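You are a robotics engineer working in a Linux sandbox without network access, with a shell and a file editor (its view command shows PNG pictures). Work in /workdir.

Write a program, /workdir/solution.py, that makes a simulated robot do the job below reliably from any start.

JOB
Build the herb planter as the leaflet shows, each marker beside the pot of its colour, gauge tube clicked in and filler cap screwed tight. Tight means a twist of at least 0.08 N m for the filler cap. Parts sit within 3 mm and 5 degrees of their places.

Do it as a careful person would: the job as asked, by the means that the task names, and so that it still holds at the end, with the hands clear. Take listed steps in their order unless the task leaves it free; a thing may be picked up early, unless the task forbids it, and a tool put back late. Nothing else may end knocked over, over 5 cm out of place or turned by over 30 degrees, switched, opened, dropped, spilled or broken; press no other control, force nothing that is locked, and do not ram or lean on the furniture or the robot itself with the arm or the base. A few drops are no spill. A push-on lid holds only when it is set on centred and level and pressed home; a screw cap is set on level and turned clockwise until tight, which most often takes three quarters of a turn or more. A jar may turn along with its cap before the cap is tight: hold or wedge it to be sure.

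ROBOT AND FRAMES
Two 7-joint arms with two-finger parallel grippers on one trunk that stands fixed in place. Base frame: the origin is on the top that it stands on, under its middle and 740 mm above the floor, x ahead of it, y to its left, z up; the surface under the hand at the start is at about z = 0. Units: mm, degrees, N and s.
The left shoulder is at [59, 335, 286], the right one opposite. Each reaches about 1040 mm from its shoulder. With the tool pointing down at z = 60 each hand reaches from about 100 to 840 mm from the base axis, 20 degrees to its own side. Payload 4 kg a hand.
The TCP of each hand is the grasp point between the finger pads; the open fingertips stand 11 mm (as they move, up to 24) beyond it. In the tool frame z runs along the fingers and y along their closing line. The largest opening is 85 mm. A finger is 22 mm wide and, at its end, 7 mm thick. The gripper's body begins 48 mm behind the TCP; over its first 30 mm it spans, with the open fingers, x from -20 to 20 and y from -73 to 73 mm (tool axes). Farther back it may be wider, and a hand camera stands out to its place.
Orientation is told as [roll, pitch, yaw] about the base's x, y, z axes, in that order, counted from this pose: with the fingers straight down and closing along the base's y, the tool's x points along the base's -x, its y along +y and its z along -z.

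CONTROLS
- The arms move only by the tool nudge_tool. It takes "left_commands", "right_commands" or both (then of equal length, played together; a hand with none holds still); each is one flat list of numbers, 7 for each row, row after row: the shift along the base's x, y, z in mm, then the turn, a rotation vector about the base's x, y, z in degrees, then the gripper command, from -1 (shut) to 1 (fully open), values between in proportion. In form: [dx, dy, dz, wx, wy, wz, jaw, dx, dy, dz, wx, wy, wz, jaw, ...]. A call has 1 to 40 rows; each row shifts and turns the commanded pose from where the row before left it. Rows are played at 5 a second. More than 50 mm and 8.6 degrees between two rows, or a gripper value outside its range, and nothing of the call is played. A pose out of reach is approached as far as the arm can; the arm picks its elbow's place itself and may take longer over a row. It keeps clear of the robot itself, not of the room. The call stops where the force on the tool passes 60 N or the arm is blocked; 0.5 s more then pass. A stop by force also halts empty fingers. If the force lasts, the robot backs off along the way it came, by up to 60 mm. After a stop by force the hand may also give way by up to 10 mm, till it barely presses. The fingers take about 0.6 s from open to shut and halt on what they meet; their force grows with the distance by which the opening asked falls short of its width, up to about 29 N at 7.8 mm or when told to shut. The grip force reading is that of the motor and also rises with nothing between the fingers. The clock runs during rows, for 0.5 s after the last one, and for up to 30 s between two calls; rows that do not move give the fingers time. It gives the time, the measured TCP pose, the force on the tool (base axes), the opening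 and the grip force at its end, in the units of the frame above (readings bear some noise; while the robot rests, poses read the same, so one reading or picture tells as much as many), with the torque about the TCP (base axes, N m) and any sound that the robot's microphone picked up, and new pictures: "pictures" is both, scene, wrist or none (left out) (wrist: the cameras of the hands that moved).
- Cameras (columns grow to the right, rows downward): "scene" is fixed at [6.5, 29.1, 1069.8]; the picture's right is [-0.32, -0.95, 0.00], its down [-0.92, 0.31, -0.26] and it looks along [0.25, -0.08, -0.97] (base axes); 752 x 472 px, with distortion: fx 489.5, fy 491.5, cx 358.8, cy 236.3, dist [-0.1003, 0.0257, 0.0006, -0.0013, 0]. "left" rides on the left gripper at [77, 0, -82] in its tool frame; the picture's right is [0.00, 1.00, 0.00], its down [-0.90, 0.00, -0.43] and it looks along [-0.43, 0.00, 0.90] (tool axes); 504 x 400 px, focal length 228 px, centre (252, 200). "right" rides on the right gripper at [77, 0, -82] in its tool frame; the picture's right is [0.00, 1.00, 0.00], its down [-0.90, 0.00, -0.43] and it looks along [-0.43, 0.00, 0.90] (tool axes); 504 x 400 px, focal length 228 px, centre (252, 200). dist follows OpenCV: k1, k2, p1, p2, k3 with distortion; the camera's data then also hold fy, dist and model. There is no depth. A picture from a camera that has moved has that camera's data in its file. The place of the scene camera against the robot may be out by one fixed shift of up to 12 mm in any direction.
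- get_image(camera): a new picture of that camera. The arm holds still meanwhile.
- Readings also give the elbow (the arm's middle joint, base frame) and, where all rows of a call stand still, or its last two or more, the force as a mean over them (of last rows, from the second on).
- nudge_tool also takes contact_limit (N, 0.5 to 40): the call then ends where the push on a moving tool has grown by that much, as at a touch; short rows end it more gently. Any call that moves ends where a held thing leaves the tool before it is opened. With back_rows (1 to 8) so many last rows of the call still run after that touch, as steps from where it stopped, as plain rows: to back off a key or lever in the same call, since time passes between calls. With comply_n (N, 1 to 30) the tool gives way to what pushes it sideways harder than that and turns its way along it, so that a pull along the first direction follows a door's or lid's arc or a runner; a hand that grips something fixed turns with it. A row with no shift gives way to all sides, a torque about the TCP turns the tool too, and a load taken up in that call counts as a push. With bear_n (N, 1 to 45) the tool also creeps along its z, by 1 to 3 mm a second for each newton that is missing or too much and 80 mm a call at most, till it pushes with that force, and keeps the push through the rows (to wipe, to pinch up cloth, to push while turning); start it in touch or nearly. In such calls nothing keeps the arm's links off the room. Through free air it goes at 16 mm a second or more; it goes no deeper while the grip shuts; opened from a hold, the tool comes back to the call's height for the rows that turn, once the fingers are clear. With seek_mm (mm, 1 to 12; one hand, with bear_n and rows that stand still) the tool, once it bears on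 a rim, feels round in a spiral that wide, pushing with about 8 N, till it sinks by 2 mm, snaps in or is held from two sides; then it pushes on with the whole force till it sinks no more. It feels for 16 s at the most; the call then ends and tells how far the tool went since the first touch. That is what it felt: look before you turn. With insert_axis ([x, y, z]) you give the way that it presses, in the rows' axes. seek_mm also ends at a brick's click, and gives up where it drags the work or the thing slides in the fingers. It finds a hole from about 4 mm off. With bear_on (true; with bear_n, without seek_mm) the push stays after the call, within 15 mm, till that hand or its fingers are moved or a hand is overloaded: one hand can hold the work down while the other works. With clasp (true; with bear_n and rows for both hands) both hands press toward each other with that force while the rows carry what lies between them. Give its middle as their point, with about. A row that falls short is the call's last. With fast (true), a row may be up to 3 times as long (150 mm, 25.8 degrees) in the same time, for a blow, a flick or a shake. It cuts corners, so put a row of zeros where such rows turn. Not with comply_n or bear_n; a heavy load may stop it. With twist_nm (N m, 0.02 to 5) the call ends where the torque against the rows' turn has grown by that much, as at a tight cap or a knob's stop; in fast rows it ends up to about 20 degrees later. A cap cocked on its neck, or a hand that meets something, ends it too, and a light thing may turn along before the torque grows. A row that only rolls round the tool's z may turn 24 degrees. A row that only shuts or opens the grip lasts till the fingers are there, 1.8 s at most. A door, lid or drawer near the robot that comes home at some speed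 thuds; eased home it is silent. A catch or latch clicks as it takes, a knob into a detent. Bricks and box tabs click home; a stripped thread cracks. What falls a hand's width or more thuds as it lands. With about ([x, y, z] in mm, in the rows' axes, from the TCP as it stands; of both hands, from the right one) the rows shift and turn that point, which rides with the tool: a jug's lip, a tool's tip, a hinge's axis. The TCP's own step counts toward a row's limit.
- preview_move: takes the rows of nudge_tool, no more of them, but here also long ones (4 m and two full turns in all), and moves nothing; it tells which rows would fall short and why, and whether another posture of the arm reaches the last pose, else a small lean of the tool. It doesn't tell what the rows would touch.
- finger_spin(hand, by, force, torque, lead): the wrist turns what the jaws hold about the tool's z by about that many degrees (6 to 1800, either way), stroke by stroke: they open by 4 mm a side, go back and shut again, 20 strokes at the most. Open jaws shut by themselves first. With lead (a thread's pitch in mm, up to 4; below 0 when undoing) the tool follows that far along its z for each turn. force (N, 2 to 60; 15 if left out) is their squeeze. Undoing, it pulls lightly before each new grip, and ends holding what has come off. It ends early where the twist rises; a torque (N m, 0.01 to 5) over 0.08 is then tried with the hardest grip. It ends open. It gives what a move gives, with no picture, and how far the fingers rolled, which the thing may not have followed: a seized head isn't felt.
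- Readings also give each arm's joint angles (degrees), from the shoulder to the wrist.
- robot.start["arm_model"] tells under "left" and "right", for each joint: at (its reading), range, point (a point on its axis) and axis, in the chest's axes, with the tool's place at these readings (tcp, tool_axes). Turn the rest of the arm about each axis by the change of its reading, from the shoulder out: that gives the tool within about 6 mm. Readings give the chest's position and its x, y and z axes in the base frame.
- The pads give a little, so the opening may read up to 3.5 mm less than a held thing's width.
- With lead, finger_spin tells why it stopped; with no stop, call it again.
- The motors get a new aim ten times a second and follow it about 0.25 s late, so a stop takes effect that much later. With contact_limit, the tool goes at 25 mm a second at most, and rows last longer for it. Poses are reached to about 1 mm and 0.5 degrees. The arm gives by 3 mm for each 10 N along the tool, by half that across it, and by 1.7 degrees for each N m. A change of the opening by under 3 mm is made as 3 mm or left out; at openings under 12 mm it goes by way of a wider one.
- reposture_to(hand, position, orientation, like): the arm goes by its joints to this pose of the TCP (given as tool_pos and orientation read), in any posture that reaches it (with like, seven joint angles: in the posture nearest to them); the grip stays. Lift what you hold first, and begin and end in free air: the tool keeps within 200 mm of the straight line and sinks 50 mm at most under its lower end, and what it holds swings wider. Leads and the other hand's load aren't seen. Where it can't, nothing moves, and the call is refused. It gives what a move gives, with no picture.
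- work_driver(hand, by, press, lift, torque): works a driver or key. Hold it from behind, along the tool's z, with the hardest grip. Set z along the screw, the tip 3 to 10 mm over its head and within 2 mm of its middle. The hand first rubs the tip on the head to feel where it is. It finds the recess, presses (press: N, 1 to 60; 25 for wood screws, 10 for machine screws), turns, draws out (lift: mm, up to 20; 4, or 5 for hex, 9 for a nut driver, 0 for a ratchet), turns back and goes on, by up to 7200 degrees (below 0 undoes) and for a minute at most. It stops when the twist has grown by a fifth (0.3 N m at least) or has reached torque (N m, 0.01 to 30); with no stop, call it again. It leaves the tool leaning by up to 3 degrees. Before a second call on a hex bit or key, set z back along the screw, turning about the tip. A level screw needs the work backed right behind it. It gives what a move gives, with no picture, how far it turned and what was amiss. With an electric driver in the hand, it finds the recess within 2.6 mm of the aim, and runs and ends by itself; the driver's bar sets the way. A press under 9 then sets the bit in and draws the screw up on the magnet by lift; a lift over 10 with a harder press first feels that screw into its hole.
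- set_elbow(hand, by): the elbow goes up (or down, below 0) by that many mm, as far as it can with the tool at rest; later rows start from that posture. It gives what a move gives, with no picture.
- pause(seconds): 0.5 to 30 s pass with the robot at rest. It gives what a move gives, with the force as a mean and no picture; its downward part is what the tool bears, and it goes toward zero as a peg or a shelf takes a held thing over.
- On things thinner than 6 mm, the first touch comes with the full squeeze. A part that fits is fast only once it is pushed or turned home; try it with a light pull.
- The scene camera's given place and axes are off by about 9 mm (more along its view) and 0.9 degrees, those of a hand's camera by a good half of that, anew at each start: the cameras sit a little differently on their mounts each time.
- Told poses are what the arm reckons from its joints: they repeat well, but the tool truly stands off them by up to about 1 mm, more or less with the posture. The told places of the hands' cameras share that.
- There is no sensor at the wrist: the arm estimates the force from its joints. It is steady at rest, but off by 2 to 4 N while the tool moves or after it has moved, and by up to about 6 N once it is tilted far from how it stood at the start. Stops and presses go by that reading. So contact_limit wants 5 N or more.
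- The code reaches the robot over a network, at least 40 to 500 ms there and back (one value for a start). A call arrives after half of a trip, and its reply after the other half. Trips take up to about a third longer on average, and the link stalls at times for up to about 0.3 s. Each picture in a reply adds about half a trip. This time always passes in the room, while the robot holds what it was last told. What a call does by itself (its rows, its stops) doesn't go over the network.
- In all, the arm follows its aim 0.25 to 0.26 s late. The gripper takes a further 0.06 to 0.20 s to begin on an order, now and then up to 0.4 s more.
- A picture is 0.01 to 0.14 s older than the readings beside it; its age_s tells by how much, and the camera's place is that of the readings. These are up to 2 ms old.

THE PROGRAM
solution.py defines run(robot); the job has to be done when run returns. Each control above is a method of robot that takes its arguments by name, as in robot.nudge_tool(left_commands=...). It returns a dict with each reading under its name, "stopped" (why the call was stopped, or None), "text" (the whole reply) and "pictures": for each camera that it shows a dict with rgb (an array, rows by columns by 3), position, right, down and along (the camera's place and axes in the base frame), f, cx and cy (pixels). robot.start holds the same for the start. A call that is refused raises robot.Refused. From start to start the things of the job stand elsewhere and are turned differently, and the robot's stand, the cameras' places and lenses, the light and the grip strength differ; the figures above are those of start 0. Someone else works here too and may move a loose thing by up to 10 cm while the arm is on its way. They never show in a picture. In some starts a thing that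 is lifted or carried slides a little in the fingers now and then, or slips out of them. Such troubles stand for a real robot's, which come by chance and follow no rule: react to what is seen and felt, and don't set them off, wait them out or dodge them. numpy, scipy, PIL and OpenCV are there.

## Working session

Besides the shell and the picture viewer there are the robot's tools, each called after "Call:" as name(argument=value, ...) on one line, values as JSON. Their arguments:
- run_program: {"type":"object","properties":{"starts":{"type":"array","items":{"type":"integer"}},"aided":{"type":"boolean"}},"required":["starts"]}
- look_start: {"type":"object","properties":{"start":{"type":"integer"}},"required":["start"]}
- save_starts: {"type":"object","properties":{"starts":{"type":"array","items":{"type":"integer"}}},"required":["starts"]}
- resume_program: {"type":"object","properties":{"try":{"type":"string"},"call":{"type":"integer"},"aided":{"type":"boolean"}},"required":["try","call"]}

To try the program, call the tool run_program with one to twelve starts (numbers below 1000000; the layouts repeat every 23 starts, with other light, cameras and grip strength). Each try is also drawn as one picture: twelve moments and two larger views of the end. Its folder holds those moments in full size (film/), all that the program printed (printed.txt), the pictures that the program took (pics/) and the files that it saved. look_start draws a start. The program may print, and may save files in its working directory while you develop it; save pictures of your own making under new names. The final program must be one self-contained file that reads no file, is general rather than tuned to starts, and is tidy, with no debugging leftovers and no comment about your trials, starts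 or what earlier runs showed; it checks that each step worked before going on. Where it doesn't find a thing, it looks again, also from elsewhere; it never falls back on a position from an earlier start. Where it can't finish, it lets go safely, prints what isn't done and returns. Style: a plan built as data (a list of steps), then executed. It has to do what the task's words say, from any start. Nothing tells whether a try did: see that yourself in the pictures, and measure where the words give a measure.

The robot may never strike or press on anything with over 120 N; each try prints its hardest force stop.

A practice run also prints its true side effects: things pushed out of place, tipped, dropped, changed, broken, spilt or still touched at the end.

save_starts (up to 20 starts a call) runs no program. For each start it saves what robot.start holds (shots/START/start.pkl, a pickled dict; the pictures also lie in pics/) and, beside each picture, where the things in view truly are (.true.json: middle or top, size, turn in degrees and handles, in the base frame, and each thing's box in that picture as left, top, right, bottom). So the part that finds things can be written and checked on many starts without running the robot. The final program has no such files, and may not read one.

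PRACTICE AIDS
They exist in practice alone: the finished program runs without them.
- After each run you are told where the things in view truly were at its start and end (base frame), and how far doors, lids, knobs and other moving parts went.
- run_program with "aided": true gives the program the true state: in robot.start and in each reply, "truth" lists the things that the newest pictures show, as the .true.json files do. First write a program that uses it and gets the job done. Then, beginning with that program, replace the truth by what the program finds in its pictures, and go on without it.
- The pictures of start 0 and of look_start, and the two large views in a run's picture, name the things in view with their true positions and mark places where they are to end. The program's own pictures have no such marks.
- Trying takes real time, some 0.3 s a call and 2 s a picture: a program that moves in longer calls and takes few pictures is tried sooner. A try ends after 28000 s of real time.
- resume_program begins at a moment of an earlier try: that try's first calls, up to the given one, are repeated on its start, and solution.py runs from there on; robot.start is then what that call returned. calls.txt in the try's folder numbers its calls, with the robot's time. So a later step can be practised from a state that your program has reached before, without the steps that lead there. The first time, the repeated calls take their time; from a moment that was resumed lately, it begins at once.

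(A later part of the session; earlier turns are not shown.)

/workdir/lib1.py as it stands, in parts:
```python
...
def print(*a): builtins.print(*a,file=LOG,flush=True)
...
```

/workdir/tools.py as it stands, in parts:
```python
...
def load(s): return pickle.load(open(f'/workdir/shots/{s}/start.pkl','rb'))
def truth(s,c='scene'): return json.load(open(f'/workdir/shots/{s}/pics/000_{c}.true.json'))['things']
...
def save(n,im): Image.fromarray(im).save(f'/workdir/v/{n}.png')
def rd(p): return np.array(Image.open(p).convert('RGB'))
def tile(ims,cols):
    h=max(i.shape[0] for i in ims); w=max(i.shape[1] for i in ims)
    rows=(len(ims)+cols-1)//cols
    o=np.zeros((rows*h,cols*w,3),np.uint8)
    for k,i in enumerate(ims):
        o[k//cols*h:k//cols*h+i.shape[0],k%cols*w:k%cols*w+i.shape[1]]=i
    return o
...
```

```bash
cd /workdir && cat src/45_search.py src/50_room.py src/55_table.py src/x_survey2.py src/dbg.py
```

```text
# ---------------------------------------------------------------- looking for parts

def colour_scores(colour, points, shifts, views):
    """How well the pictures show a colour at the points, for each of the shifts."""
    total, count = np.zeros(len(shifts)), np.zeros(len(shifts))
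    for view in views:
        camera = view.camera
        where = view.lookup(camera.inv()(points)[None] + (shifts @ camera.R)[:, None])
        shown = view.clear[where]
        total += (view.colour_map(colour)[where] * shown).mean(1)
        count += shown.mean(1)
    return total / (count + 0.1)


def judge(kind, colour, pose, views, blockers=()):
    """How surely a part is at this pose, from 0 to 1."""
    found = total = 0.0
    for view in views:
        _, _, gaps, weights = edge_terms(kind.shape, pose, view, 2, blockers)
        found += (weights * np.exp(-(gaps / 1.5) ** 2)).sum()
        total += len(gaps)
    tint = colour_scores(colour, pose(kind.spots), np.zeros((1, 3)), views)[0]
    return found / (total + 12) * float(ramp(tint, 0.1, 0.7))


def resting_poses(kind, standing=True, lying=False):
    """Ways that a part may rest, in groups that differ by a turn only, each with its core over the origin."""
    ways = [(0, kind.core, kind.period)] if standing else []
    ways += [(tilt, height, 360) for tilt, height in kind.lying if lying]
    reach = np.linalg.norm(np.vstack(kind.shape.lumps()) - kind.pivot, axis=1)
    for tilt, height, period in ways:
        stride = np.degrees(1.5 * kind.step / np.median(reach[reach > np.median(reach) - 1e-6]))
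        spins = [turn([0, 0, yaw]) @ turn([tilt, 0, 0]) for yaw in np.arange(0, max(period, 1), min(stride, 15))]
        yield [Pose(R, UP * height - R @ kind.pivot) for R in spins]


def search(kind, colour, views, places, count=1, standing=True, lying=False, blockers=()):
    """The likeliest poses of a part whose core is over one of the places, best first, each with its score."""
    rough = []
    for group in resting_poses(kind, standing, lying):
        telling = group[0](kind.spots if len(group) == 1 else kind.pivot[None])
        near = places[colour_scores(colour, telling, places, views) > 0.35]
        for pose in group:
            tints = colour_scores(colour, pose(kind.spots), near, views)
            shifts, tints = near[tints > 0.35], tints[tints > 0.35]
            if len(shifts):
                scores = edge_scores(kind.shape, pose, shifts, views, kind.step) * np.sqrt(tints)
                rough += [(scores[i], pose, shifts[i]) for i in np.argsort(-scores)[:40 * count]]
    picked = []
    for _, pose, shift in sorted(rough, key=lambda entry: -entry[0]):
        if len(picked) < 3 + 3 * count and not any(
                np.linalg.norm(shift - near) < 5 * kind.step and np.trace(pose.R @ other.R.T) > 2.7 for other, near in picked):
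            picked.append((pose, shift))
    results = []
    for pose, shift in picked:
        spin = 8 if kind.period or pose.tilt > 1 else 0
        pose, _ = refine(kind.shape, pose.shifted(shift), views, (4, 4, 2, 0, 0, spin), (4, 3, 2, 1.5), blockers, pivot=kind.pivot)
        results.append((judge(kind, colour, pose, views, blockers), pose))
    distinct = []
    for score, pose in sorted(results, key=lambda entry: -entry[0]):
        if all(np.linalg.norm(pose(kind.pivot) - other(kind.pivot)) > 7 * kind.step for _, other in distinct):
            distinct.append((score, pose))
    return distinct


# ---------------------------------------------------------------- the room and ways through it

CELL, MAP_CORNER, MAP_CELLS = 2.0, vec(-400, -1200), (750, 1200)
WALL = 3000.0
SIGHT = turn([0, -10, 0])[:, 2]


class Relief:
    """How high things stand over each spot of the table."""

    def __init__(self, table, placed_shapes):
        self.heights = np.zeros(MAP_CELLS, np.float32)
        self.grown = {}
        for side in (-1, 1):
            self.add(Shape().cone(0, 400, 52).lumps()[0] + (60, 330 * side, 0))
        for lump in Shape().cone(0, 100, 52).box(0, 125, 98, 28, (-8, 0)).box(0, WALL, 190, 40, (-210, 0)).lumps():
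            self.add(lump)
        self.heights[:, :self.cells(table(vec(0, -600, 0)))[1]] = WALL
        self.heights[:self.cells(vec(-200, 0))[0]] = WALL
        self.heights[self.cells(table(vec(420, 0, 0)))[0]:] = np.maximum(self.heights[-1], 230)
        for shape, pose in placed_shapes:
            for lump in shape.lumps():
                self.add(pose(lump))

    @staticmethod
    def cells(points):
        index = np.clip(np.rint((points[..., :2] - MAP_CORNER) / CELL), 0, np.subtract(MAP_CELLS, 1)).astype(int)
        return index[..., 0], index[..., 1]

    def add(self, lump):
        rows, columns = self.cells(lump)
        patch = self.heights[rows.min():rows.max() + 1, columns.min():columns.max() + 1]
        inside = np.zeros(patch.shape, np.uint8)
        cv2.fillConvexPoly(inside, cv2.convexHull(np.int32(np.c_[columns - columns.min(), rows - rows.min()])), 1)
        np.maximum(patch, inside * np.float32(lump[:, 2].max()), out=patch)

    def headroom(self, points, margin):
        """How far each point is above all that stands within margin of it."""
        if margin not in self.grown:
            size = 2 * int(round(margin / CELL)) + 1
            self.grown[margin] = cv2.dilate(self.heights, cv2.getStructuringElement(
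                cv2.MORPH_ELLIPSE if margin < 30 else cv2.MORPH_RECT, (size, size)))
        return points[..., 2] - self.grown[margin][self.cells(points)]


def bones(arm, joints):
    """Points along the arm from the shoulder to the fingers; it is about 50 mm thick round them."""
    elbow, wrist, tool = arm.forward(joints)
    chain = [arm.shoulder, elbow, wrist, tool(vec(0, 0, -120))]
    t = np.linspace(0, 1, 9)[:, None]
    hand = tool([[70, 0, -100], [0, 30, -60], [0, -30, -60], [0, 0, -20]])
    return np.vstack([a + t * (b - a) for a, b in zip(chain, chain[1:])] + [hand])


class Mover:
    """Takes the hands from place to place, clear of the things on the table and of each other."""

    def __init__(self, robot):
        self.robot = robot
        self.arms = [Arm(robot, name) for name in ("right", "left")]

    def other(self, arm):
        return self.arms[arm is self.arms[0]]

    def arm_fits(self, arm, joints, relief, other_joints=PARKED):
        own = bones(arm, joints)
        gap = np.linalg.norm(own[:, None] - bones(self.other(arm), other_joints), axis=2).min()
        return gap > 125 and relief.headroom(own[12:27], 52).min() > 52 and relief.headroom(own[4:12], 70).min() > -400

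    def is_free(self, arm, joints, relief, load=()):
        tool = arm.forward(joints)[2]
        points = np.vstack([hand_points(round(arm.width))[::3], *load])
        return (relief.headroom(tool(points), 20).min() > 15
                and self.arm_fits(arm, joints, relief, self.other(arm).joints))

    def way_is_free(self, arm, start, end, relief, load):
        steps = np.linspace(start, end, int(np.abs((end - start) * vec(1, 1, 1, 1, .5, .7, .3)).max() / 2) + 3)
        return all(self.is_free(arm, joints, relief, load) for joints in steps[1:-1])

    def swing(self, arm, target, depth=0):
        """Go by the joints; a way that the robot refuses is taken in halves."""
        try:
            arm.swing(target)
        except self.robot.Refused as refusal:
            if depth == 2:
                raise Trouble(f"the {arm.name} arm refused a move: {refusal}") from refusal
            self.swing(arm, arm.forward((arm.joints + arm.inverse(target)[0]) / 2)[2], depth + 1)
            self.swing(arm, target, depth + 1)

    def travel(self, arm, target, relief, load=()):
        """Go up as far as needed, across, and down to target. load holds points of what the hand carries."""
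        rises = sorted(itertools.product((0, 30, 60, 100, 150, 210, 280), repeat=2), key=sum)
        for up, down in rises:
            start, end = arm.aim.raised(up), target.raised(down)
            (first, _), (last, strain) = arm.inverse(start), arm.inverse(end)
            first = first if up else arm.joints
            if (strain < 1.3 and self.is_free(arm, first, relief, load) and self.is_free(arm, last, relief, load)
                    and self.way_is_free(arm, first, last, relief, load)):
                if up:
                    arm.move(start, 25)
                self.swing(arm, end)
                if down:
                    arm.move(target, 25)
                return
        raise Trouble(f"the {arm.name} arm has no free way")

    def viewpoint(self, arm, spot, distance, relief, dislike=lambda yaw: 0):
        """The easiest pose from which the hand's camera looks down on spot, and its cost."""
        options = []
        for yaw, pitch in itertools.product(range(0, 360, 15), (10, -5, 25, -20, 40)):
            R = tool_pose((0, 0, 0), yaw, pitch).R
            pose = Pose(R, spot - R @ (distance * SIGHT + arm.mount.p))
            joints, strain = arm.inverse(pose)
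            if strain < 0.9:
                cost = 2 * strain + abs(pitch - 10) / 25 + np.abs(joints - arm.joints).max() / 300 + dislike(yaw)
                options.append((cost, pose, joints))
        for cost, pose, joints in sorted(options, key=lambda option: option[0]):
            if relief.headroom(pose(hand_points(85)), 28).min() > 22 and self.arm_fits(arm, joints, relief):
                return pose, cost
        return None, np.inf


def find_furniture(views):
    """The table and the leaflet that stands on it, from pictures that overlook them."""
    shifts = grid(300, 360, -400, 400, 8)
    table = Pose(p=shifts[edge_scores(TABLE, Pose(), shifts, views, 16).argmax()])
    table, support = refine(TABLE, table, views, (20, 20, 0, 0, 0, 0))
    shifts = grid(100, 300, -200, 200, 8) + table.p
    leaning = [Pose(turn([0, 0, yaw]) @ turn([0, 30, 0])) for yaw in range(-8, 9, 2)]
    scores = np.array([edge_scores(LEAFLET, pose, shifts, views, 12) for pose in leaning])
    which, where = np.unravel_index(scores.argmax(), scores.shape)
    leaflet, _ = refine(LEAFLET, leaning[which].shifted(shifts[where]), views, (20, 20, 0, 0, 0, 3))
    return table, leaflet, support


def run(robot):
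    m = Mover(robot)
    tank = [t for t in robot.start['truth'] if t['name'] == 'planter tank']
    truths = {}
    def shot(a, label):
        mark(a, label)
        for t in a.reply.get('truth') or []: truths[(t['name'], *t['centre'])] = t
        return View(a, a.picture())
    for a in m.arms: a.move(Pose(a.aim.R, (*a.aim.p[:2], max(a.aim.p[2], 330))))
    for a in m.arms: m.swing(a, a.forward(PARKED)[2])
    views = [shot(a, 'park') for a in m.arms]
    table, leaflet, s = find_furniture(views)
    log(table.p, leaflet.p, leaflet.yaw, s)
    relief = Relief(table, [(LEAFLET, leaflet), (Shape().box(0, 90, 405, 600), table)])
    T = vec(*[t for t in truths.values() if t['name'] == 'planter tank'][0]['centre'])
    stations = [table(vec(-75 if i % 2 else 85, y, 0)) for i, y in enumerate(range(-480, 481, 120))]
    for a in m.arms:
        mine = [s for s in stations if (s[1] > 0) == (a.side > 0)]
        for spot in sorted(mine, key=lambda s: -abs(s[1])):
            pose, cost = m.viewpoint(a, spot, 330, relief, lambda yaw: abs(wrap(yaw - 90, 180)) / 30)
            if pose is None: log('NO VIEW', spot); continue
            try: m.travel(a, pose, relief)
            except Trouble as e: log('TROUBLE', e); continue
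            log(a.name, spot, pose.p, cost, a.joints, a.reply['t']); shot(a, 'survey')
        used = []
        for k in range(4):
            pose, cost = m.viewpoint(a, T, 220, relief, lambda yaw: sum(max(0, 85 - abs(wrap(yaw - u))) for u in used) / 10)
            if pose is None: log('NO VIEW', spot); continue
            used.append(heading(pose.R[:, 1]) - 90)
            try: m.travel(a, pose, relief)
            except Trouble as e: log('TROUBLE', e); continue
            log(a.name, 'calib', used[-1], pose.p, cost, a.joints, a.reply['t']); shot(a, 'calib')
        m.travel(a, a.forward(PARKED)[2], relief)
    json.dump(list(truths.values()), open('truth.json', 'w'))


import builtins, json, time, traceback
LOG = open('log.txt', 'w')
np.set_printoptions(precision=1, suppress=True, linewidth=200)
def log(*a): builtins.print(*a, file=LOG, flush=True)
META = open('meta.jsonl', 'w')
def mark(arm, label):
    p = arm.picture()
    META.write(json.dumps(dict(label=label, hand=arm.name, pos=[float(x) for x in p['position']], width=arm.width, t=arm.reply['t'])) + '\n'); META.flush()
```

```bash
cd /workdir && cat off.py runs_io.py b6.py; cat src/x_mechlib.py; ls runs shots | head -80; ls start0/pics
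```

```text
# offline access to the program's modules
from tools import *
from runs_io import *
import glob,os,sys,time
for _f in sorted(glob.glob('/workdir/src/[1-8]*.py')): exec(compile(open(_f).read(),_f,'exec'))
np.set_printoptions(precision=2,suppress=True,linewidth=190)
class FakeArm:
    def __init__(s,name,corr=None):
        s.name=name; s.mount=MOUNT; s.calibrated=False; s.width=85.; s.tint=None
        if corr is not None: s.mount=MOUNT@Pose(turn(corr[3:]),corr[:3]); s.calibrated=True
def mkview(arm,p,width=None):
    if 'rgb' not in p: loadpic(p)
    arm.width=width if width is not None else (p.get('meta') or {}).get('width',85.)
    v=View(arm,p); v.p=p; return v
def seat(arm):
    d=MOUNT.inv()@arm.mount; return np.r_[d.p,rotvec_of(d.R)]
def show(v,items,k=2,gamma=.7,crop=None,mask=False,blockers=()):
    im=np.clip(255*(v.rgb/255.)**gamma,0,255).astype(np.uint8)
    if mask: im=im.copy(); im[cv2.morphologyEx(v.clear,cv2.MORPH_GRADIENT,np.ones((2,2),np.uint8))>0]=(0,255,0)
    im=up(im,k); alluv=[]
    for shape,pose in items:
        P,n=seen_outline(shape,pose,v,blockers); uv=v.pixels(P[P[:,2]>20]); alluv.append(uv)
        for p in uv:
            if abs(p).max()<2000: cv2.circle(im,tuple(np.int32(((p+.5)*k-.5)*8)),6 if k<3 else 8,(255,0,0),-1,cv2.LINE_AA,3)
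    if crop:
        uv=np.vstack(alluv); c=(uv.min(0)+uv.max(0))/2
        im=cv2.getRectSubPix(im,(int(crop*k),int(crop*k)),tuple(((c+.5)*k).astype(float)))
    return im
def LP(run,n): return pickle.load(open(f'/workdir/runs/{run}/{n}.pkl','rb'))
def truth_of(run):
    f=f'/workdir/runs/{run}/truth.json'
    return json.load(open(f)) if os.path.exists(f) else truth(int(run.split('start')[1]))
def calibrated(run):
    tk=[t for t in truth_of(run) if t['name']=='planter tank'][0]
    T0=upright(*tk['centre'][:2],0,tk['yaw']); out=[]; arms={}
    for h in ('right','left'):
        a=arms[h]=FakeArm(h); vs=[mkview(a,p,85.) for p in pics(run,h) if p['label']]
        cv=[v for v in vs if v.p['label']=='calib']
        cv=[v for v in vs if v.p['label'] in ('calib','survey')]
        a.T=calibrate(a,TANK.shape,T0,cv); a.calibrated=True; a.T=calibrate(a,TANK.shape,a.T,cv); out+=vs
        g=grid(100,480,-400,300,10); a.tint=np.median(np.vstack([sample(v.chroma(),v.project(g)[None])[0][v.shows(g)] for v in vs if v.p['label']!='calib']),0)
    return arms,out
import json,glob,os,numpy as np
from tools import rd
def pics(run,cam=None):
    """pictures of a run in order, with meta label"""
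    d=f'/workdir/runs/{run}'
    meta=[json.loads(l) for l in open(d+'/meta.jsonl')] if os.path.exists(d+'/meta.jsonl') else []
    out=[]
    for f in sorted(glob.glob(d+'/pics/*.json'),key=lambda f:(int(os.path.basename(f).split('_')[0]),f)):
        if 'true' in f or 'scene' in f: continue
        p=json.load(open(f)); p['name']=os.path.basename(f)[:-5]; p['hand']=p['name'].split('_')[1]
        if cam and p['hand']!=cam: continue
        p['file']=f[:-5]+'.png'
        m=[m for m in meta if m['hand']==p['hand'] and np.abs(np.array(m['pos'])-p['position']).max()<0.06]
        p['label']=m[0]['label'] if m else None; p['meta']=m[0] if m else None
        out.append(p)
    return out
def loadpic(p):
    p['rgb']=rd(p['file']); return p
from off import *
COLS=list(POT_HOLES)
def detect(run):
    arms,vs=calibrated(run)
    table,leaflet,_=find_furniture([v for v in vs if v.p['label']=='park'])
    vs=[v for v in vs if v.p['label']=='survey']
    fix=[(LEAFLET,leaflet)]+[(Shape().cone(0,130,50).cone(130,260,50),upright(60,s*330)) for s in (-1,1)]+[(Shape().cone(0,100,52).box(60,125,98,28,(-8,0)),Pose())]
    found=[]; T=truth_of(run)
    for kind,col,n in [(TANK,'pale',1),(DECK,'pale',1),(RACK,'wood',2)]+[(POT,c,1) for c in COLS]+[(CAP,'blue',1),(FLOAT,'red',1),(DOME,'pale',4),(TUBE,'pale',1)]+[(MARKER,c,1) for c in COLS]+[(WICK,'felt',4)]:
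        t0=time.time()
        ws=[v.without(fix+[(k.shape,p) for k,p in found if k is not RACK]) for v in vs]
        pl=grid(-380,380,-580,580,kind.step)+table.p
        r=search(kind,col,ws,pl,n,standing=kind is not TUBE,lying=kind in (TUBE,MARKER))
        out=[]
        for s,p in r[:n]:
            found.append((kind,p)); c=p(UP*np.vstack(kind.shape.lumps())[:,2].max()/2)
            t=min(T,key=lambda t:np.hypot(*(c-t['centre'])[:2])); e=c-t['centre']
            out.append('%.2f '%s+('e(%.1f %.1f z%.1f)'%(e[0],e[1],p.p[2])+(' dyaw %.1f'%wrap(p.yaw-t['yaw'],kind.period) if kind.period else '') if np.hypot(*e[:2])<20 else str(c.round())+' %.0f'%p.yaw))
        print('  %-10s %-6s %.1fs'%(kind.name,col,time.time()-t0),' | '.join(out),'  next',[round(s,2) for s,_ in r[n:n+2]])
    return vs,found
if __name__=='__main__':
  for run in sys.argv[1:]:
    print(run); vs,found=detect(run)
  save('a',tile([show(v,[(k.shape,p) for k,p in found],1.5,1)[:380] for v in vs[1:9:2]],2))


def short(a):
    r = a.reply
    t = r.get('text', '')
    keep = [l for l in t.split('\n') if not l.startswith(('left_', 'right_', 'chest', 't:', 'truth', 'right joints', 'left joints', 'taken'))]
    return 't %.1f pos %s ori %s F %s T %s w %.1f gf %.1f | %s' % (r['t'], a.read('tool_pos'), a.read('orientation'), a.read('ft_force'), np.array2string(a.read('ft_torque'), precision=2), a.width, a.read('grip_force'), ' '.join(keep)[:400])
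K = upright(304.8, -188.2, 0, -89.73)
def tr(a, near):
    for t in a.reply.get('truth') or []:
        if np.hypot(*(vec(*t['centre'])[:2] - near[:2])) < 25 or 'tank' in t['name']: log('      truth', t['name'], t['centre'], K.inv()(t['centre']), t['yaw'], t.get('tilt'), t['size'])
def pick(a, p, yaw, opening, shut=0, pitch=0, label=None):
    g = tool_pose(p, yaw, pitch)
    a.swing(Pose(g.R, (*g.p[:2], 190))); a.grip(opening)
    a.move(g.raised(40)); a.move(g, step=10)
    a.grip(shut); a.play([], hold=2); log('picked', label, short(a))
    a.move(Pose(g.R, (*g.p[:2], 190)), step=25); log('  lifted', short(a))
def put(a, p, yaw, opening, label, pitch=0, seek=4, force=8, above=22, limit=6):
    g = tool_pose(p, yaw, pitch)
    a.swing(Pose(g.R, (*g.p[:2], 190)))
    a.move(g.raised(above), step=25); mark(a, label + '_hover'); log('hover', label, short(a))
    a.play(a.line(g.raised(-3), 3), contact_limit=limit); log('  down', g.p, short(a))
    if seek and a.told().p[2] > g.p[2] + 2.5:
        a.play([], hold=3, bear_n=force, seek_mm=seek, insert_axis=[0, 0, -1]); log('  seek', short(a))
    a.play([], hold=3); log('  rest', short(a))
    if opening is None: return
    a.grip(opening); a.move(a.aim.raised(20), step=10); a.move(a.aim.raised(50), picture=True); mark(a, label + '_after'); tr(a, g.p)
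    a.move(Pose(g.R, (*a.aim.p[:2], 190)))

runs:
003_start0
004_start0
005_start0
006_start0
007_start0
007_start17
007_start4
007_start7
008_start17
008_start2
008_start7
008_start9
009_start0
010_start0
011_start0
012_start0
012_start17
012_start4

shots:
0
1
10
11
12
13
14
15
16
17
18
19
2
20
21
22
23
24
25
3
4
5
6
7
8
9
000_left.json
000_left.png
000_right.json
000_right.png
000_scene.json
000_scene.png
```

View /workdir/start0/pics/000_scene.png

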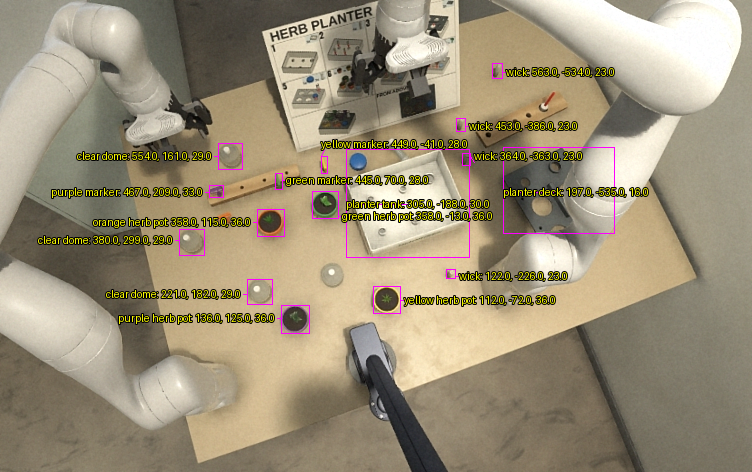

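```bash
cd /workdir && cat tools.py | head -60; python3 - <<'E'
from tools import *
import json,glob
t=json.load(open('runs/012_start0/truth.json'))
for x in t: print(x)
E
```

```text
import pickle, json, numpy as np, cv2
from PIL import Image
def load(s): return pickle.load(open(f'/workdir/shots/{s}/start.pkl','rb'))
def truth(s,c='scene'): return json.load(open(f'/workdir/shots/{s}/pics/000_{c}.true.json'))['things']
def up(im,k): return cv2.resize(im,None,fx=k,fy=k,interpolation=cv2.INTER_CUBIC)
def save(n,im): Image.fromarray(im).save(f'/workdir/v/{n}.png')
def rd(p): return np.array(Image.open(p).convert('RGB'))
def tile(ims,cols):
    h=max(i.shape[0] for i in ims); w=max(i.shape[1] for i in ims)
    rows=(len(ims)+cols-1)//cols
    o=np.zeros((rows*h,cols*w,3),np.uint8)
    for k,i in enumerate(ims):
        o[k//cols*h:k//cols*h+i.shape[0],k%cols*w:k%cols*w+i.shape[1]]=i
    return o
def ray(p,u,v):
    if 'dist' in p and p['dist'] is not None:
        K=np.array([[p['f'],0,p['cx']],[0,p.get('fy',p['f']),p['cy']],[0,0,1]])
        x,y=cv2.undistortPoints(np.array([[[u,v]]],float),K,np.array(p['dist'],float))[0,0]
    else: x,y=(u-p['cx'])/p['f'],(v-p['cy'])/p['f']
    d=np.array(p['along'])+x*np.array(p['right'])+y*np.array(p['down'])
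    return np.array(p['position'],float),d/np.linalg.norm(d)
def onz(p,u,v,z=0):
    o,d=ray(p,u,v); return o+d*(z-o[2])/d[2]
def tri(rays):
    A=np.zeros((3,3));b=np.zeros(3)
    for o,d in rays:
        M=np.eye(3)-np.outer(d,d);A+=M;b+=M@o
    return np.linalg.solve(A,b)
def proj(p,X):
    X=np.asarray(X,float)-np.array(p['position'])
    z=X@np.array(p['along']);x=X@np.array(p['right'])/z;y=X@np.array(p['down'])/z
    return np.stack([p['cx']+p['f']*x,p['cy']+p['f']*y],-1)
{'name': 'planter tank', 'centre': [305.0, -188.0, 30.0], 'size': [230.0, 176.0, 60.0], 'yaw': -90.0, 'tilt': 0, 'foot_top_z': [0.0, 60.0]}
{'name': 'planter deck', 'centre': [197.0, -535.0, 16.0], 'size': [230.0, 176.0, 32.0], 'yaw': 8.0, 'tilt': 0, 'foot_top_z': [0.0, 32.0]}
{'name': 'wick', 'centre': [453.0, -386.0, 23.0], 'size': [12.0, 12.0, 45.0], 'yaw': -138.0, 'tilt': 0, 'foot_top_z': [0.0, 45.0]}
{'name': 'green herb pot', 'centre': [358.0, -13.0, 36.0], 'size': [58.0, 58.0, 71.0], 'yaw': -30.0, 'tilt': 0, 'foot_top_z': [0.0, 71.0]}
{'name': 'clear dome', 'centre': [221.0, 182.0, 29.0], 'size': [49.0, 49.0, 57.0], 'yaw': 4.0, 'tilt': 0, 'foot_top_z': [0.0, 57.0]}
{'name': 'green marker', 'centre': [445.0, 70.0, 28.0], 'size': [30.0, 11.0, 55.0], 'yaw': -3.0, 'tilt': 0, 'foot_top_z': [0.0, 55.0]}
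{'name': 'wick', 'centre': [122.0, -226.0, 23.0], 'size': [12.0, 12.0, 45.0], 'yaw': -168.0, 'tilt': 0, 'foot_top_z': [0.0, 45.0]}
{'name': 'purple herb pot', 'centre': [136.0, 125.0, 36.0], 'size': [58.0, 58.0, 71.0], 'yaw': -27.0, 'tilt': 0, 'foot_top_z': [0.0, 71.0]}
{'name': 'clear dome', 'centre': [380.0, 299.0, 29.0], 'size': [49.0, 49.0, 57.0], 'yaw': 30.0, 'tilt': 0, 'foot_top_z': [0.0, 57.0]}
{'name': 'purple marker', 'centre': [467.0, 209.0, 33.0], 'size': [30.0, 11.0, 55.0], 'yaw': -90.0, 'tilt': 0, 'foot_top_z': [5.0, 60.0]}
{'name': 'wick', 'centre': [364.0, -363.0, 23.0], 'size': [12.0, 12.0, 45.0], 'yaw': -104.0, 'tilt': 0, 'foot_top_z': [0.0, 45.0]}
{'name': 'yellow herb pot', 'centre': [112.0, -72.0, 36.0], 'size': [58.0, 58.0, 71.0], 'yaw': -11.0, 'tilt': 0, 'foot_top_z': [0.0, 71.0]}
{'name': 'clear dome', 'centre': [554.0, 161.0, 29.0], 'size': [49.0, 49.0, 57.0], 'yaw': 1.0, 'tilt': 0, 'foot_top_z': [0.0, 57.0]}
{'name': 'yellow marker', 'centre': [449.0, -41.0, 28.0], 'size': [30.0, 11.0, 55.0], 'yaw': -2.0, 'tilt': 0, 'foot_top_z': [0.0, 55.0]}
{'name': 'wick', 'centre': [563.0, -534.0, 23.0], 'size': [12.0, 12.0, 45.0], 'yaw': 101.0, 'tilt': 0, 'foot_top_z': [0.0, 45.0]}
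{'name': 'orange herb pot', 'centre': [358.0, 115.0, 36.0], 'size': [58.0, 58.0, 71.0], 'yaw': -37.0, 'tilt': 0, 'foot_top_z': [0.0, 71.0]}
```

```bash
cd /workdir && ls v | head -50; ls runs/009_start0 runs/009_start0/pics | head -70; cat runs/009_start0/log.txt | cut -c1-260 | head -70
```

```text
a.png
b.png
c.png
d.png
runs/009_start0:
calls.txt
film
film.png
log.txt
meta.jsonl
pics
printed.txt
solution.py

runs/009_start0/pics:
000_left.json
000_left.png
000_right.json
000_right.png
000_scene.json
000_scene.png
019_right.json
019_right.png
025_right.json
025_right.png
040_right.json
040_right.png
047_right.json
047_right.png
062_right.json
062_right.png
069_right.json
069_right.png
083_right.json
083_right.png
090_right.json
090_right.png
104_right.json
104_right.png
109_right.json
109_right.png
122_right.json
122_right.png
129_right.json
129_right.png
picked wick t 30.8 pos [ 452.7 -385.9   49.9] ori [  0.1  -0.1 179.8] F [ 0.4 -0.7 -1.1] T [ 0.23 -0.02  0.26] w 12.0 gf 28.9 | right joints allow a turn about the tool's z of: [250.0, -230.0]
  lifted t 33.0 pos [ 452.9 -385.9  190. ] ori [  0.1  -0.1 179.8] F [-0.8 -1.1 -1.5] T [ 0.29 -0.06 -0.08] w 12.0 gf 28.7 | right joints allow a turn about the tool's z of: [250.0, -240.0]
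hover wick t 38.3 pos [ 344.4 -118.5   74.4] ori [  0.   -0.1 179.8] F [ 1.  -0.9 -1. ] T [0.29 0.02 0.22] w 12.0 gf 29.0 | taken
  down [ 344.5 -118.    53. ] t 41.5 pos [ 344.7 -117.9   53.9] ori [  0.   -0.1 179.8] F [-0.1 -0.4 -0.3] T [ 0.24 -0.17  0.16] w 12.0 gf 29.2 | right joints allow a turn about the tool's z of: [210.0, -280.0] stopped in row 10 (right hand): the force on the 
  rest t 42.9 pos [ 344.7 -117.9   53.9] ori [  0.   -0.1 179.8] F [ 0.  -0.5 -0.5] T [ 0.25 -0.18  0.16] w 12.0 gf 28.6 | right joints allow a turn about the tool's z of: [210.0, -280.0]
      truth planter tank [305.0, -188.0, 30.0] [-0.2  0.2 30. ] -90.0 0 [230.0, 176.0, 60.0]
      truth wick [345.0, -118.0, 27.0] [-70.   40.5  27. ] -138.0 0 [12.0, 12.0, 45.0]
picked wick t 60.0 pos [ 363.8 -362.8   50.4] ori [  0.1  -0.1 179.8] F [ 0.5 -0.5 -1. ] T [ 0.33 -0.05  0.12] w 12.0 gf 28.7 | right joints allow a turn about the tool's z of: [250.0, -240.0]
  lifted t 62.2 pos [ 363.9 -363.1  190.5] ori [  0.1  -0.1 179.8] F [-0.8 -1.3 -1.4] T [ 0.49 -0.22 -0.11] w 12.0 gf 28.6 | right joints allow a turn about the tool's z of: [190.0, -260.0]
hover wick t 66.9 pos [ 346.1 -198.9   74.7] ori [  0.1  -0.1 179.8] F [ 0.   0.  -0.7] T [ 0.13 -0.2   0.1 ] w 11.6 gf 29.1 | taken
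  down [ 346.3 -198.    53. ] t 69.5 pos [ 345.8 -197.9   64.1] ori [  0.1  -0.1 179.8] F [ 1.1  0.2 -1.8] T [ 0.28  0.11 -0.1 ] w 11.6 gf 28.8 | right joints allow a turn about the tool's z of: [220.0, -270.0] stopped in row 6 (right hand): the force on the t
  seek t 84.9 pos [ 347.1 -189.6   54. ] ori [ -0.1  -0.2 180. ] F [-4.  -0.8  4.2] T [ 0.37 -0.31 -0.05] w 11.6 gf 29.3 | right joints allow a turn about the tool's z of: [220.0, -270.0] the right tool went since the first touch: [1.2, 8.6, -0.2]
  rest t 86.3 pos [ 347.4 -189.7   54. ] ori [ -0.1  -0.2 180. ] F [-3.6 -0.8  4.3] T [ 0.32 -0.32 -0.06] w 11.6 gf 28.4 | right joints allow a turn about the tool's z of: [220.0, -270.0]
      truth planter tank [307.0, -180.0, 30.0] [-8.2  2.2 30. ] -90.0 0 [230.0, 176.0, 60.0]
      truth wick [347.0, -190.0, 27.0] [ 2.  42.2 27. ] -103.0 0 [12.0, 12.0, 45.0]
picked wick t 103.7 pos [ 562.5 -534.1   49.8] ori [  0.   0. 180.] F [ 0.7 -0.7 -0.8] T [0.36 0.08 0.14] w 11.6 gf 29.0 | right joints allow a turn about the tool's z of: [240.0, -190.0]
  lifted t 105.9 pos [ 562.4 -534.1  189.8] ori [  0.   0. 180.] F [ 0.2 -0.7 -1.7] T [ 0.24 -0.09 -0.01] w 11.6 gf 28.7 | right joints allow a turn about the tool's z of: [230.0, -190.0]
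hover wick t 111.7 pos [ 267.9 -198.7   75. ] ori [  0.    0.  179.9] F [ 0.1 -0.2 -1.3] T [0.15 0.01 0.24] w 11.6 gf 28.5 | taken
  down [ 267.8 -198.4   53. ] t 114.0 pos [ 267.8 -198.7   65.7] ori [  0.   -0.1 180. ] F [-1.1 -1.  -1.4] T [ 0.32 -0.08  0.26] w 11.6 gf 28.1 | right joints allow a turn about the tool's z of: [230.0, -290.0] stopped in row 5 (right hand): the force on the 
  seek t 131.5 pos [ 268.1 -198.2   65.7] ori [   0.     0.4 -179.8] F [ 2.7 -4.8  7.5] T [ 0.26 -0.04  0.18] w 11.6 gf 29.1 | right joints allow a turn about the tool's z of: [230.0, -290.0] the right tool went since the first touch: [0.0, 0.4, 0.0]
  rest t 132.9 pos [ 267.7 -197.8   65.8] ori [  -0.1    0.4 -179.8] F [ 2.2 -4.5  7.9] T [ 0.32 -0.03  0.17] w 11.6 gf 29.1 | right joints allow a turn about the tool's z of: [230.0, -290.0]
      truth planter tank [307.0, -180.0, 30.0] [-8.2  2.2 30. ] -90.0 0 [230.0, 176.0, 60.0]
picked float t 151.2 pos [ 433.4 -607.2   91.8] ori [  0.   -0.1 179.9] F [ 1.1 -1.3 -2.3] T [0.47 0.08 0.12] w 6.0 gf 27.6 | right joints allow a turn about the tool's z of: [270.0, -190.0]
  lifted t 153.1 pos [ 433.1 -606.9  190.4] ori [  0.1   0.  179.9] F [-0.6 -1.5 -1.1] T [ 0.3  -0.14 -0.12] w 6.0 gf 27.3 | right joints allow a turn about the tool's z of: [270.0, -190.0]
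hover float t 158.3 pos [ 349.6 -265.7  113. ] ori [  0.   -0.1 179.9] F [-0.2 -0.8 -0.7] T [ 0.32 -0.25  0.15] w 6.0 gf 27.0 | taken
  down [ 350.2 -266.    91. ] t 160.8 pos [ 350.4 -265.6  104.9] ori [  0.   -0.1 179.9] F [ 2.3 -0.8  0.5] T [0.16 0.2  0.24] w 6.0 gf 27.5 | right joints allow a turn about the tool's z of: [250.0, -270.0] stopped in row 6 (right hand): the force on the tool
  seek t 178.2 pos [ 351.  -266.8  103.6] ori [  -0.2    0.3 -179.7] F [1.8 0.4 5.3] T [ 0.29 -0.02  0.06] w 6.0 gf 27.4 | right joints allow a turn about the tool's z of: [240.0, -270.0] the right tool went since the first touch: [0.2, -1.2, -1.2]
  rest t 179.6 pos [ 350.9 -266.9  103.6] ori [  -0.2    0.3 -179.7] F [1.8 0.2 5.7] T [0.26 0.   0.09] w 6.0 gf 27.2 | right joints allow a turn about the tool's z of: [240.0, -270.0]
      truth planter tank [307.0, -180.0, 30.0] [-8.2  2.2 30. ] -90.0 0 [230.0, 176.0, 60.0]
picked deck t 198.4 pos [ 196.4 -535.6   39.7] ori [  -0.1   -0.1 -171.7] F [-2.  -0.9 -0.6] T [ 0.31 -0.65 -0.02] w 12.0 gf 28.9 | right joints allow a turn about the tool's z of: [320.0, -190.0]
  lifted t 200.6 pos [ 196.6 -535.7  189.9] ori [  -0.1   -0.1 -171.7] F [ 0.1 -2.1 -2.9] T [ 0.47 -0.06  0.15] w 12.0 gf 28.0 | right joints allow a turn about the tool's z of: [240.0, -110.0]
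hover deck t 212.6 pos [ 304.9 -188.4  132. ] ori [ 0.   0.1 90.4] F [ 0.8 -1.  -2.7] T [0.22 0.04 0.17] w 12.0 gf 28.6 | taken
  down [ 304.8 -188.2   92. ] t 217.1 pos [ 305.8 -188.    92.5] ori [-0.1  0.  90.2] F [-0.4 -2.  -1.2] T [ 0.66 -0.14  0.32] w 12.0 gf 28.6 | right joints allow a turn about the tool's z of: [140.0, -360.0] stopped in row 16 (right hand): the force on the to
  rest t 218.5 pos [ 305.7 -188.1   92.6] ori [-0.1  0.  90.2] F [ 0.3 -2.4 -2.5] T [ 0.47 -0.04  0.33] w 12.0 gf 29.0 | right joints allow a turn about the tool's z of: [140.0, -360.0]
      truth planter tank [306.0, -180.0, 30.0] [-8.2  1.2 30. ] -90.0 0 [230.0, 176.0, 60.0]
      truth planter deck [306.0, -189.0, 69.0] [ 0.8  1.2 69. ] -90.0 0 [230.0, 176.0, 32.0]
picked cap t 238.1 pos [ 445.  -120.3   24.9] ori [   0.1   -0.2 -179.8] F [ 1.  -1.   0.6] T [0.14 0.1  0.16] w 40.4 gf 29.4 | right joints allow a turn about the tool's z of: [200.0, -260.0]
  lifted t 240.5 pos [ 444.7 -119.7  191.1] ori [   0.1   -0.1 -179.8] F [ 0.8 -1.8 -1. ] T [0.31 0.12 0.  ] w 40.4 gf 28.2 | right joints allow a turn about the tool's z of: [210.0, -260.0]
hover cap t 244.8 pos [ 265.  -266.4  115.1] ori [   0.1   -0.1 -179.8] F [ 0.8 -0.3 -0.9] T [ 0.24 -0.08  0.03] w 40.4 gf 28.5 | taken
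  down [ 265.2 -266.4   90. ] t 247.9 pos [ 265.5 -266.5   94.5] ori [   0.1   -0.1 -179.8] F [ 1.1  0.2 -1.6] T [-0.05  0.04  0.19] w 40.4 gf 28.4 | right joints allow a turn about the tool's z of: [170.0, -300.0] stopped in row 9 (right hand): the force on t
  rest t 249.3 pos [ 265.5 -266.5   94.5] ori [   0.1   -0.1 -179.8] F [ 1.   0.2 -2.3] T [-0.05  0.03  0.19] w 40.4 gf 28.8 | right joints allow a turn about the tool's z of: [170.0, -300.0]
spin t 316.2 pos [ 265.8 -266.4   93.4] ori [ 0.1 -0.2 29.9] F [ 1.3 -0.6 -0.8] T [0.25 0.12 0.12] w 60.4 gf 0.0 | fingers rolled: 152.0 strokes: 7
spin t 318.2 pos [ 265.8 -266.4   93.5] ori [ 0.1 -0.2 29.9] F [ 1.3 -0.7 -0.3] T [0.26 0.14 0.11] w 40.4 gf 28.5 | fingers rolled: 0.0 strokes: 0 stopped: the wrist has no room to roll
      truth planter tank [306.0, -180.0, 30.0] [-8.2  1.2 30. ] -90.0 0 [230.0, 176.0, 60.0]
```

```bash
cd /workdir && python3 - <<'E'
from tools import *
import json,glob
for s in range(23):
    allt={}
    for c in ('scene','left','right'):
        try:
            for t in truth(s,c): allt[(t['name'],*t['centre'])]=t
        except Exception as e: pass
    T=list(allt.values())
    odd=[(t['name'],t['centre'],t['tilt'],t['yaw']) for t in T if t['tilt']>5]
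    names=sorted(set(t['name'] for t in T))
    mk=[(t['name'][0],[int(v) for v in t['centre']],int(t['yaw'])) for t in T if 'marker' in t['name']]
    tk=[([int(v) for v in t['centre'][:2]],int(t['yaw'])) for t in T if 'tank' in t['name'] or 'deck' in t['name']]
    print(s,len(T),tk,mk,odd)
print(sorted(set(t['name'] for s in range(23) for c in ('scene','left','right') for t in truth(s,c))))
E
```

```text
0 16 [([305, -188], -90), ([197, -535], 8)] [('g', [445, 70, 28], -3), ('p', [467, 209, 33], -90), ('y', [449, -41, 28], -2)] []
1 16 [([264, -223], -30), ([189, -540], 54)] [('g', [504, 132, 32], 33), ('p', [675, 138, 28], 121), ('y', [480, 13, 28], -138)] []
2 16 [([225, -218], 97), ([183, -527], 96)] [('g', [453, 125, 28], 31), ('p', [613, 126, 28], 17), ('y', [513, -42, 28], -82)] []
3 16 [([291, -150], -92), ([275, -406], 165)] [('g', [423, 167, 33], -89), ('p', [369, 242, 28], 64), ('y', [483, 48, 28], 61), ('o', [577, 135, 28], 178)] []
4 16 [([286, -201], -97), ([250, -532], -118)] [('g', [560, 88, 28], -126), ('p', [538, 157, 28], -133), ('y', [517, 14, 10], -78)] [('yellow marker', [517.0, 14.0, 10.0], 74, -78.0)]
5 16 [([262, -190], -107), ([262, -545], -108)] [('g', [475, 135, 33], -90), ('p', [543, 120, 28], 136), ('y', [447, 24, 28], -1)] []
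6 16 [([304, -180], 171), ([214, -539], 46)] [('g', [477, -40, 28], -130), ('p', [623, 90, 28], -118), ('y', [565, 85, 28], -13)] []
7 16 [([286, -195], -93), ([200, -535], 93)] [('g', [492, 44, 28], -32), ('p', [341, 86, 28], 82), ('y', [421, -101, 28], -89)] []
8 16 [([263, -176], 179), ([232, -475], 82)] [('g', [543, 59, 28], 142), ('p', [511, 284, 28], -24), ('y', [419, 70, 28], 5)] []
9 16 [([197, -156], 7), ([243, -524], 54)] [('g', [437, 154, 28], -156), ('p', [405, 254, 28], 87), ('y', [475, 31, 33], -90)] []
10 16 [([186, -111], -83), ([256, -400], -90)] [('g', [466, 233, 28], -69), ('p', [529, 295, 28], 37), ('y', [442, 9, 28], 150)] []
11 16 [([305, -188], -90), ([256, -527], 168)] [('g', [379, 85, 28], -93), ('p', [470, 256, 28], -142), ('y', [486, -18, 28], -114)] []
12 16 [([274, -219], 93), ([213, -591], -65)] [('g', [557, 63, 28], -1), ('p', [554, 222, 28], 17), ('y', [473, -33, 28], 89)] []
13 16 [([305, -173], -88), ([298, -552], 108)] [('g', [431, 132, 28], 4), ('p', [312, 289, 28], -114), ('y', [439, -29, 28], 42)] []
14 16 [([288, -214], -87), ([191, -513], 90)] [('g', [543, 73, 28], 146), ('p', [348, 81, 28], 1), ('y', [422, 59, 28], -84)] []
15 16 [([241, -173], 10), ([271, -534], -23)] [('g', [408, 83, 28], 122), ('p', [534, 239, 28], -118), ('y', [537, 15, 28], 34)] []
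16 16 [([305, -188], -90), ([207, -523], 30)] [('g', [386, 128, 28], -116), ('p', [461, 237, 28], 7), ('y', [474, -49, 28], 179)] []
17 16 [([290, 56], 172), ([181, -164], -174)] [('g', [433, 372, 28], -157), ('p', [372, 526, 28], 146), ('y', [383, 365, 28], 156)] []
18 16 [([289, -180], -92), ([245, -481], -85)] [('g', [454, 103, 32], -11), ('p', [552, 85, 28], 131), ('y', [470, -41, 28], -89)] []
19 16 [([305, -188], -90), ([249, -485], -20)] [('g', [480, 77, 33], -86), ('p', [642, 93, 28], -81), ('y', [485, 23, 33], -86)] []
20 16 [([305, -88], -90), ([272, -371], -89)] [('g', [472, 193, 33], 52), ('p', [396, 290, 28], 120), ('y', [478, 53, 28], 137)] []
21 16 [([290, -201], -91), ([192, -540], 158)] [('g', [395, 138, 28], -84), ('p', [611, 92, 28], 23), ('y', [486, -92, 28], -61)] []
22 16 [([254, -215], -88), ([120, -513], 165)] [('g', [533, 85, 28], 63), ('p', [540, 257, 28], 5), ('y', [400, 49, 28], 49)] []
['clear dome', 'green herb pot', 'green marker', 'orange herb pot', 'orange marker', 'planter deck', 'planter tank', 'purple herb pot', 'purple marker', 'wick', 'yellow herb pot', 'yellow marker']
```

```bash
cd /workdir && python3 - <<'E'
from tools import *
import glob
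ims=[rd(f'shots/{s}/pics/000_scene.png') for s in (1,3,5,6,8,10)]
save('a',tile(ims,2))
E
```

```text
(no output)
```

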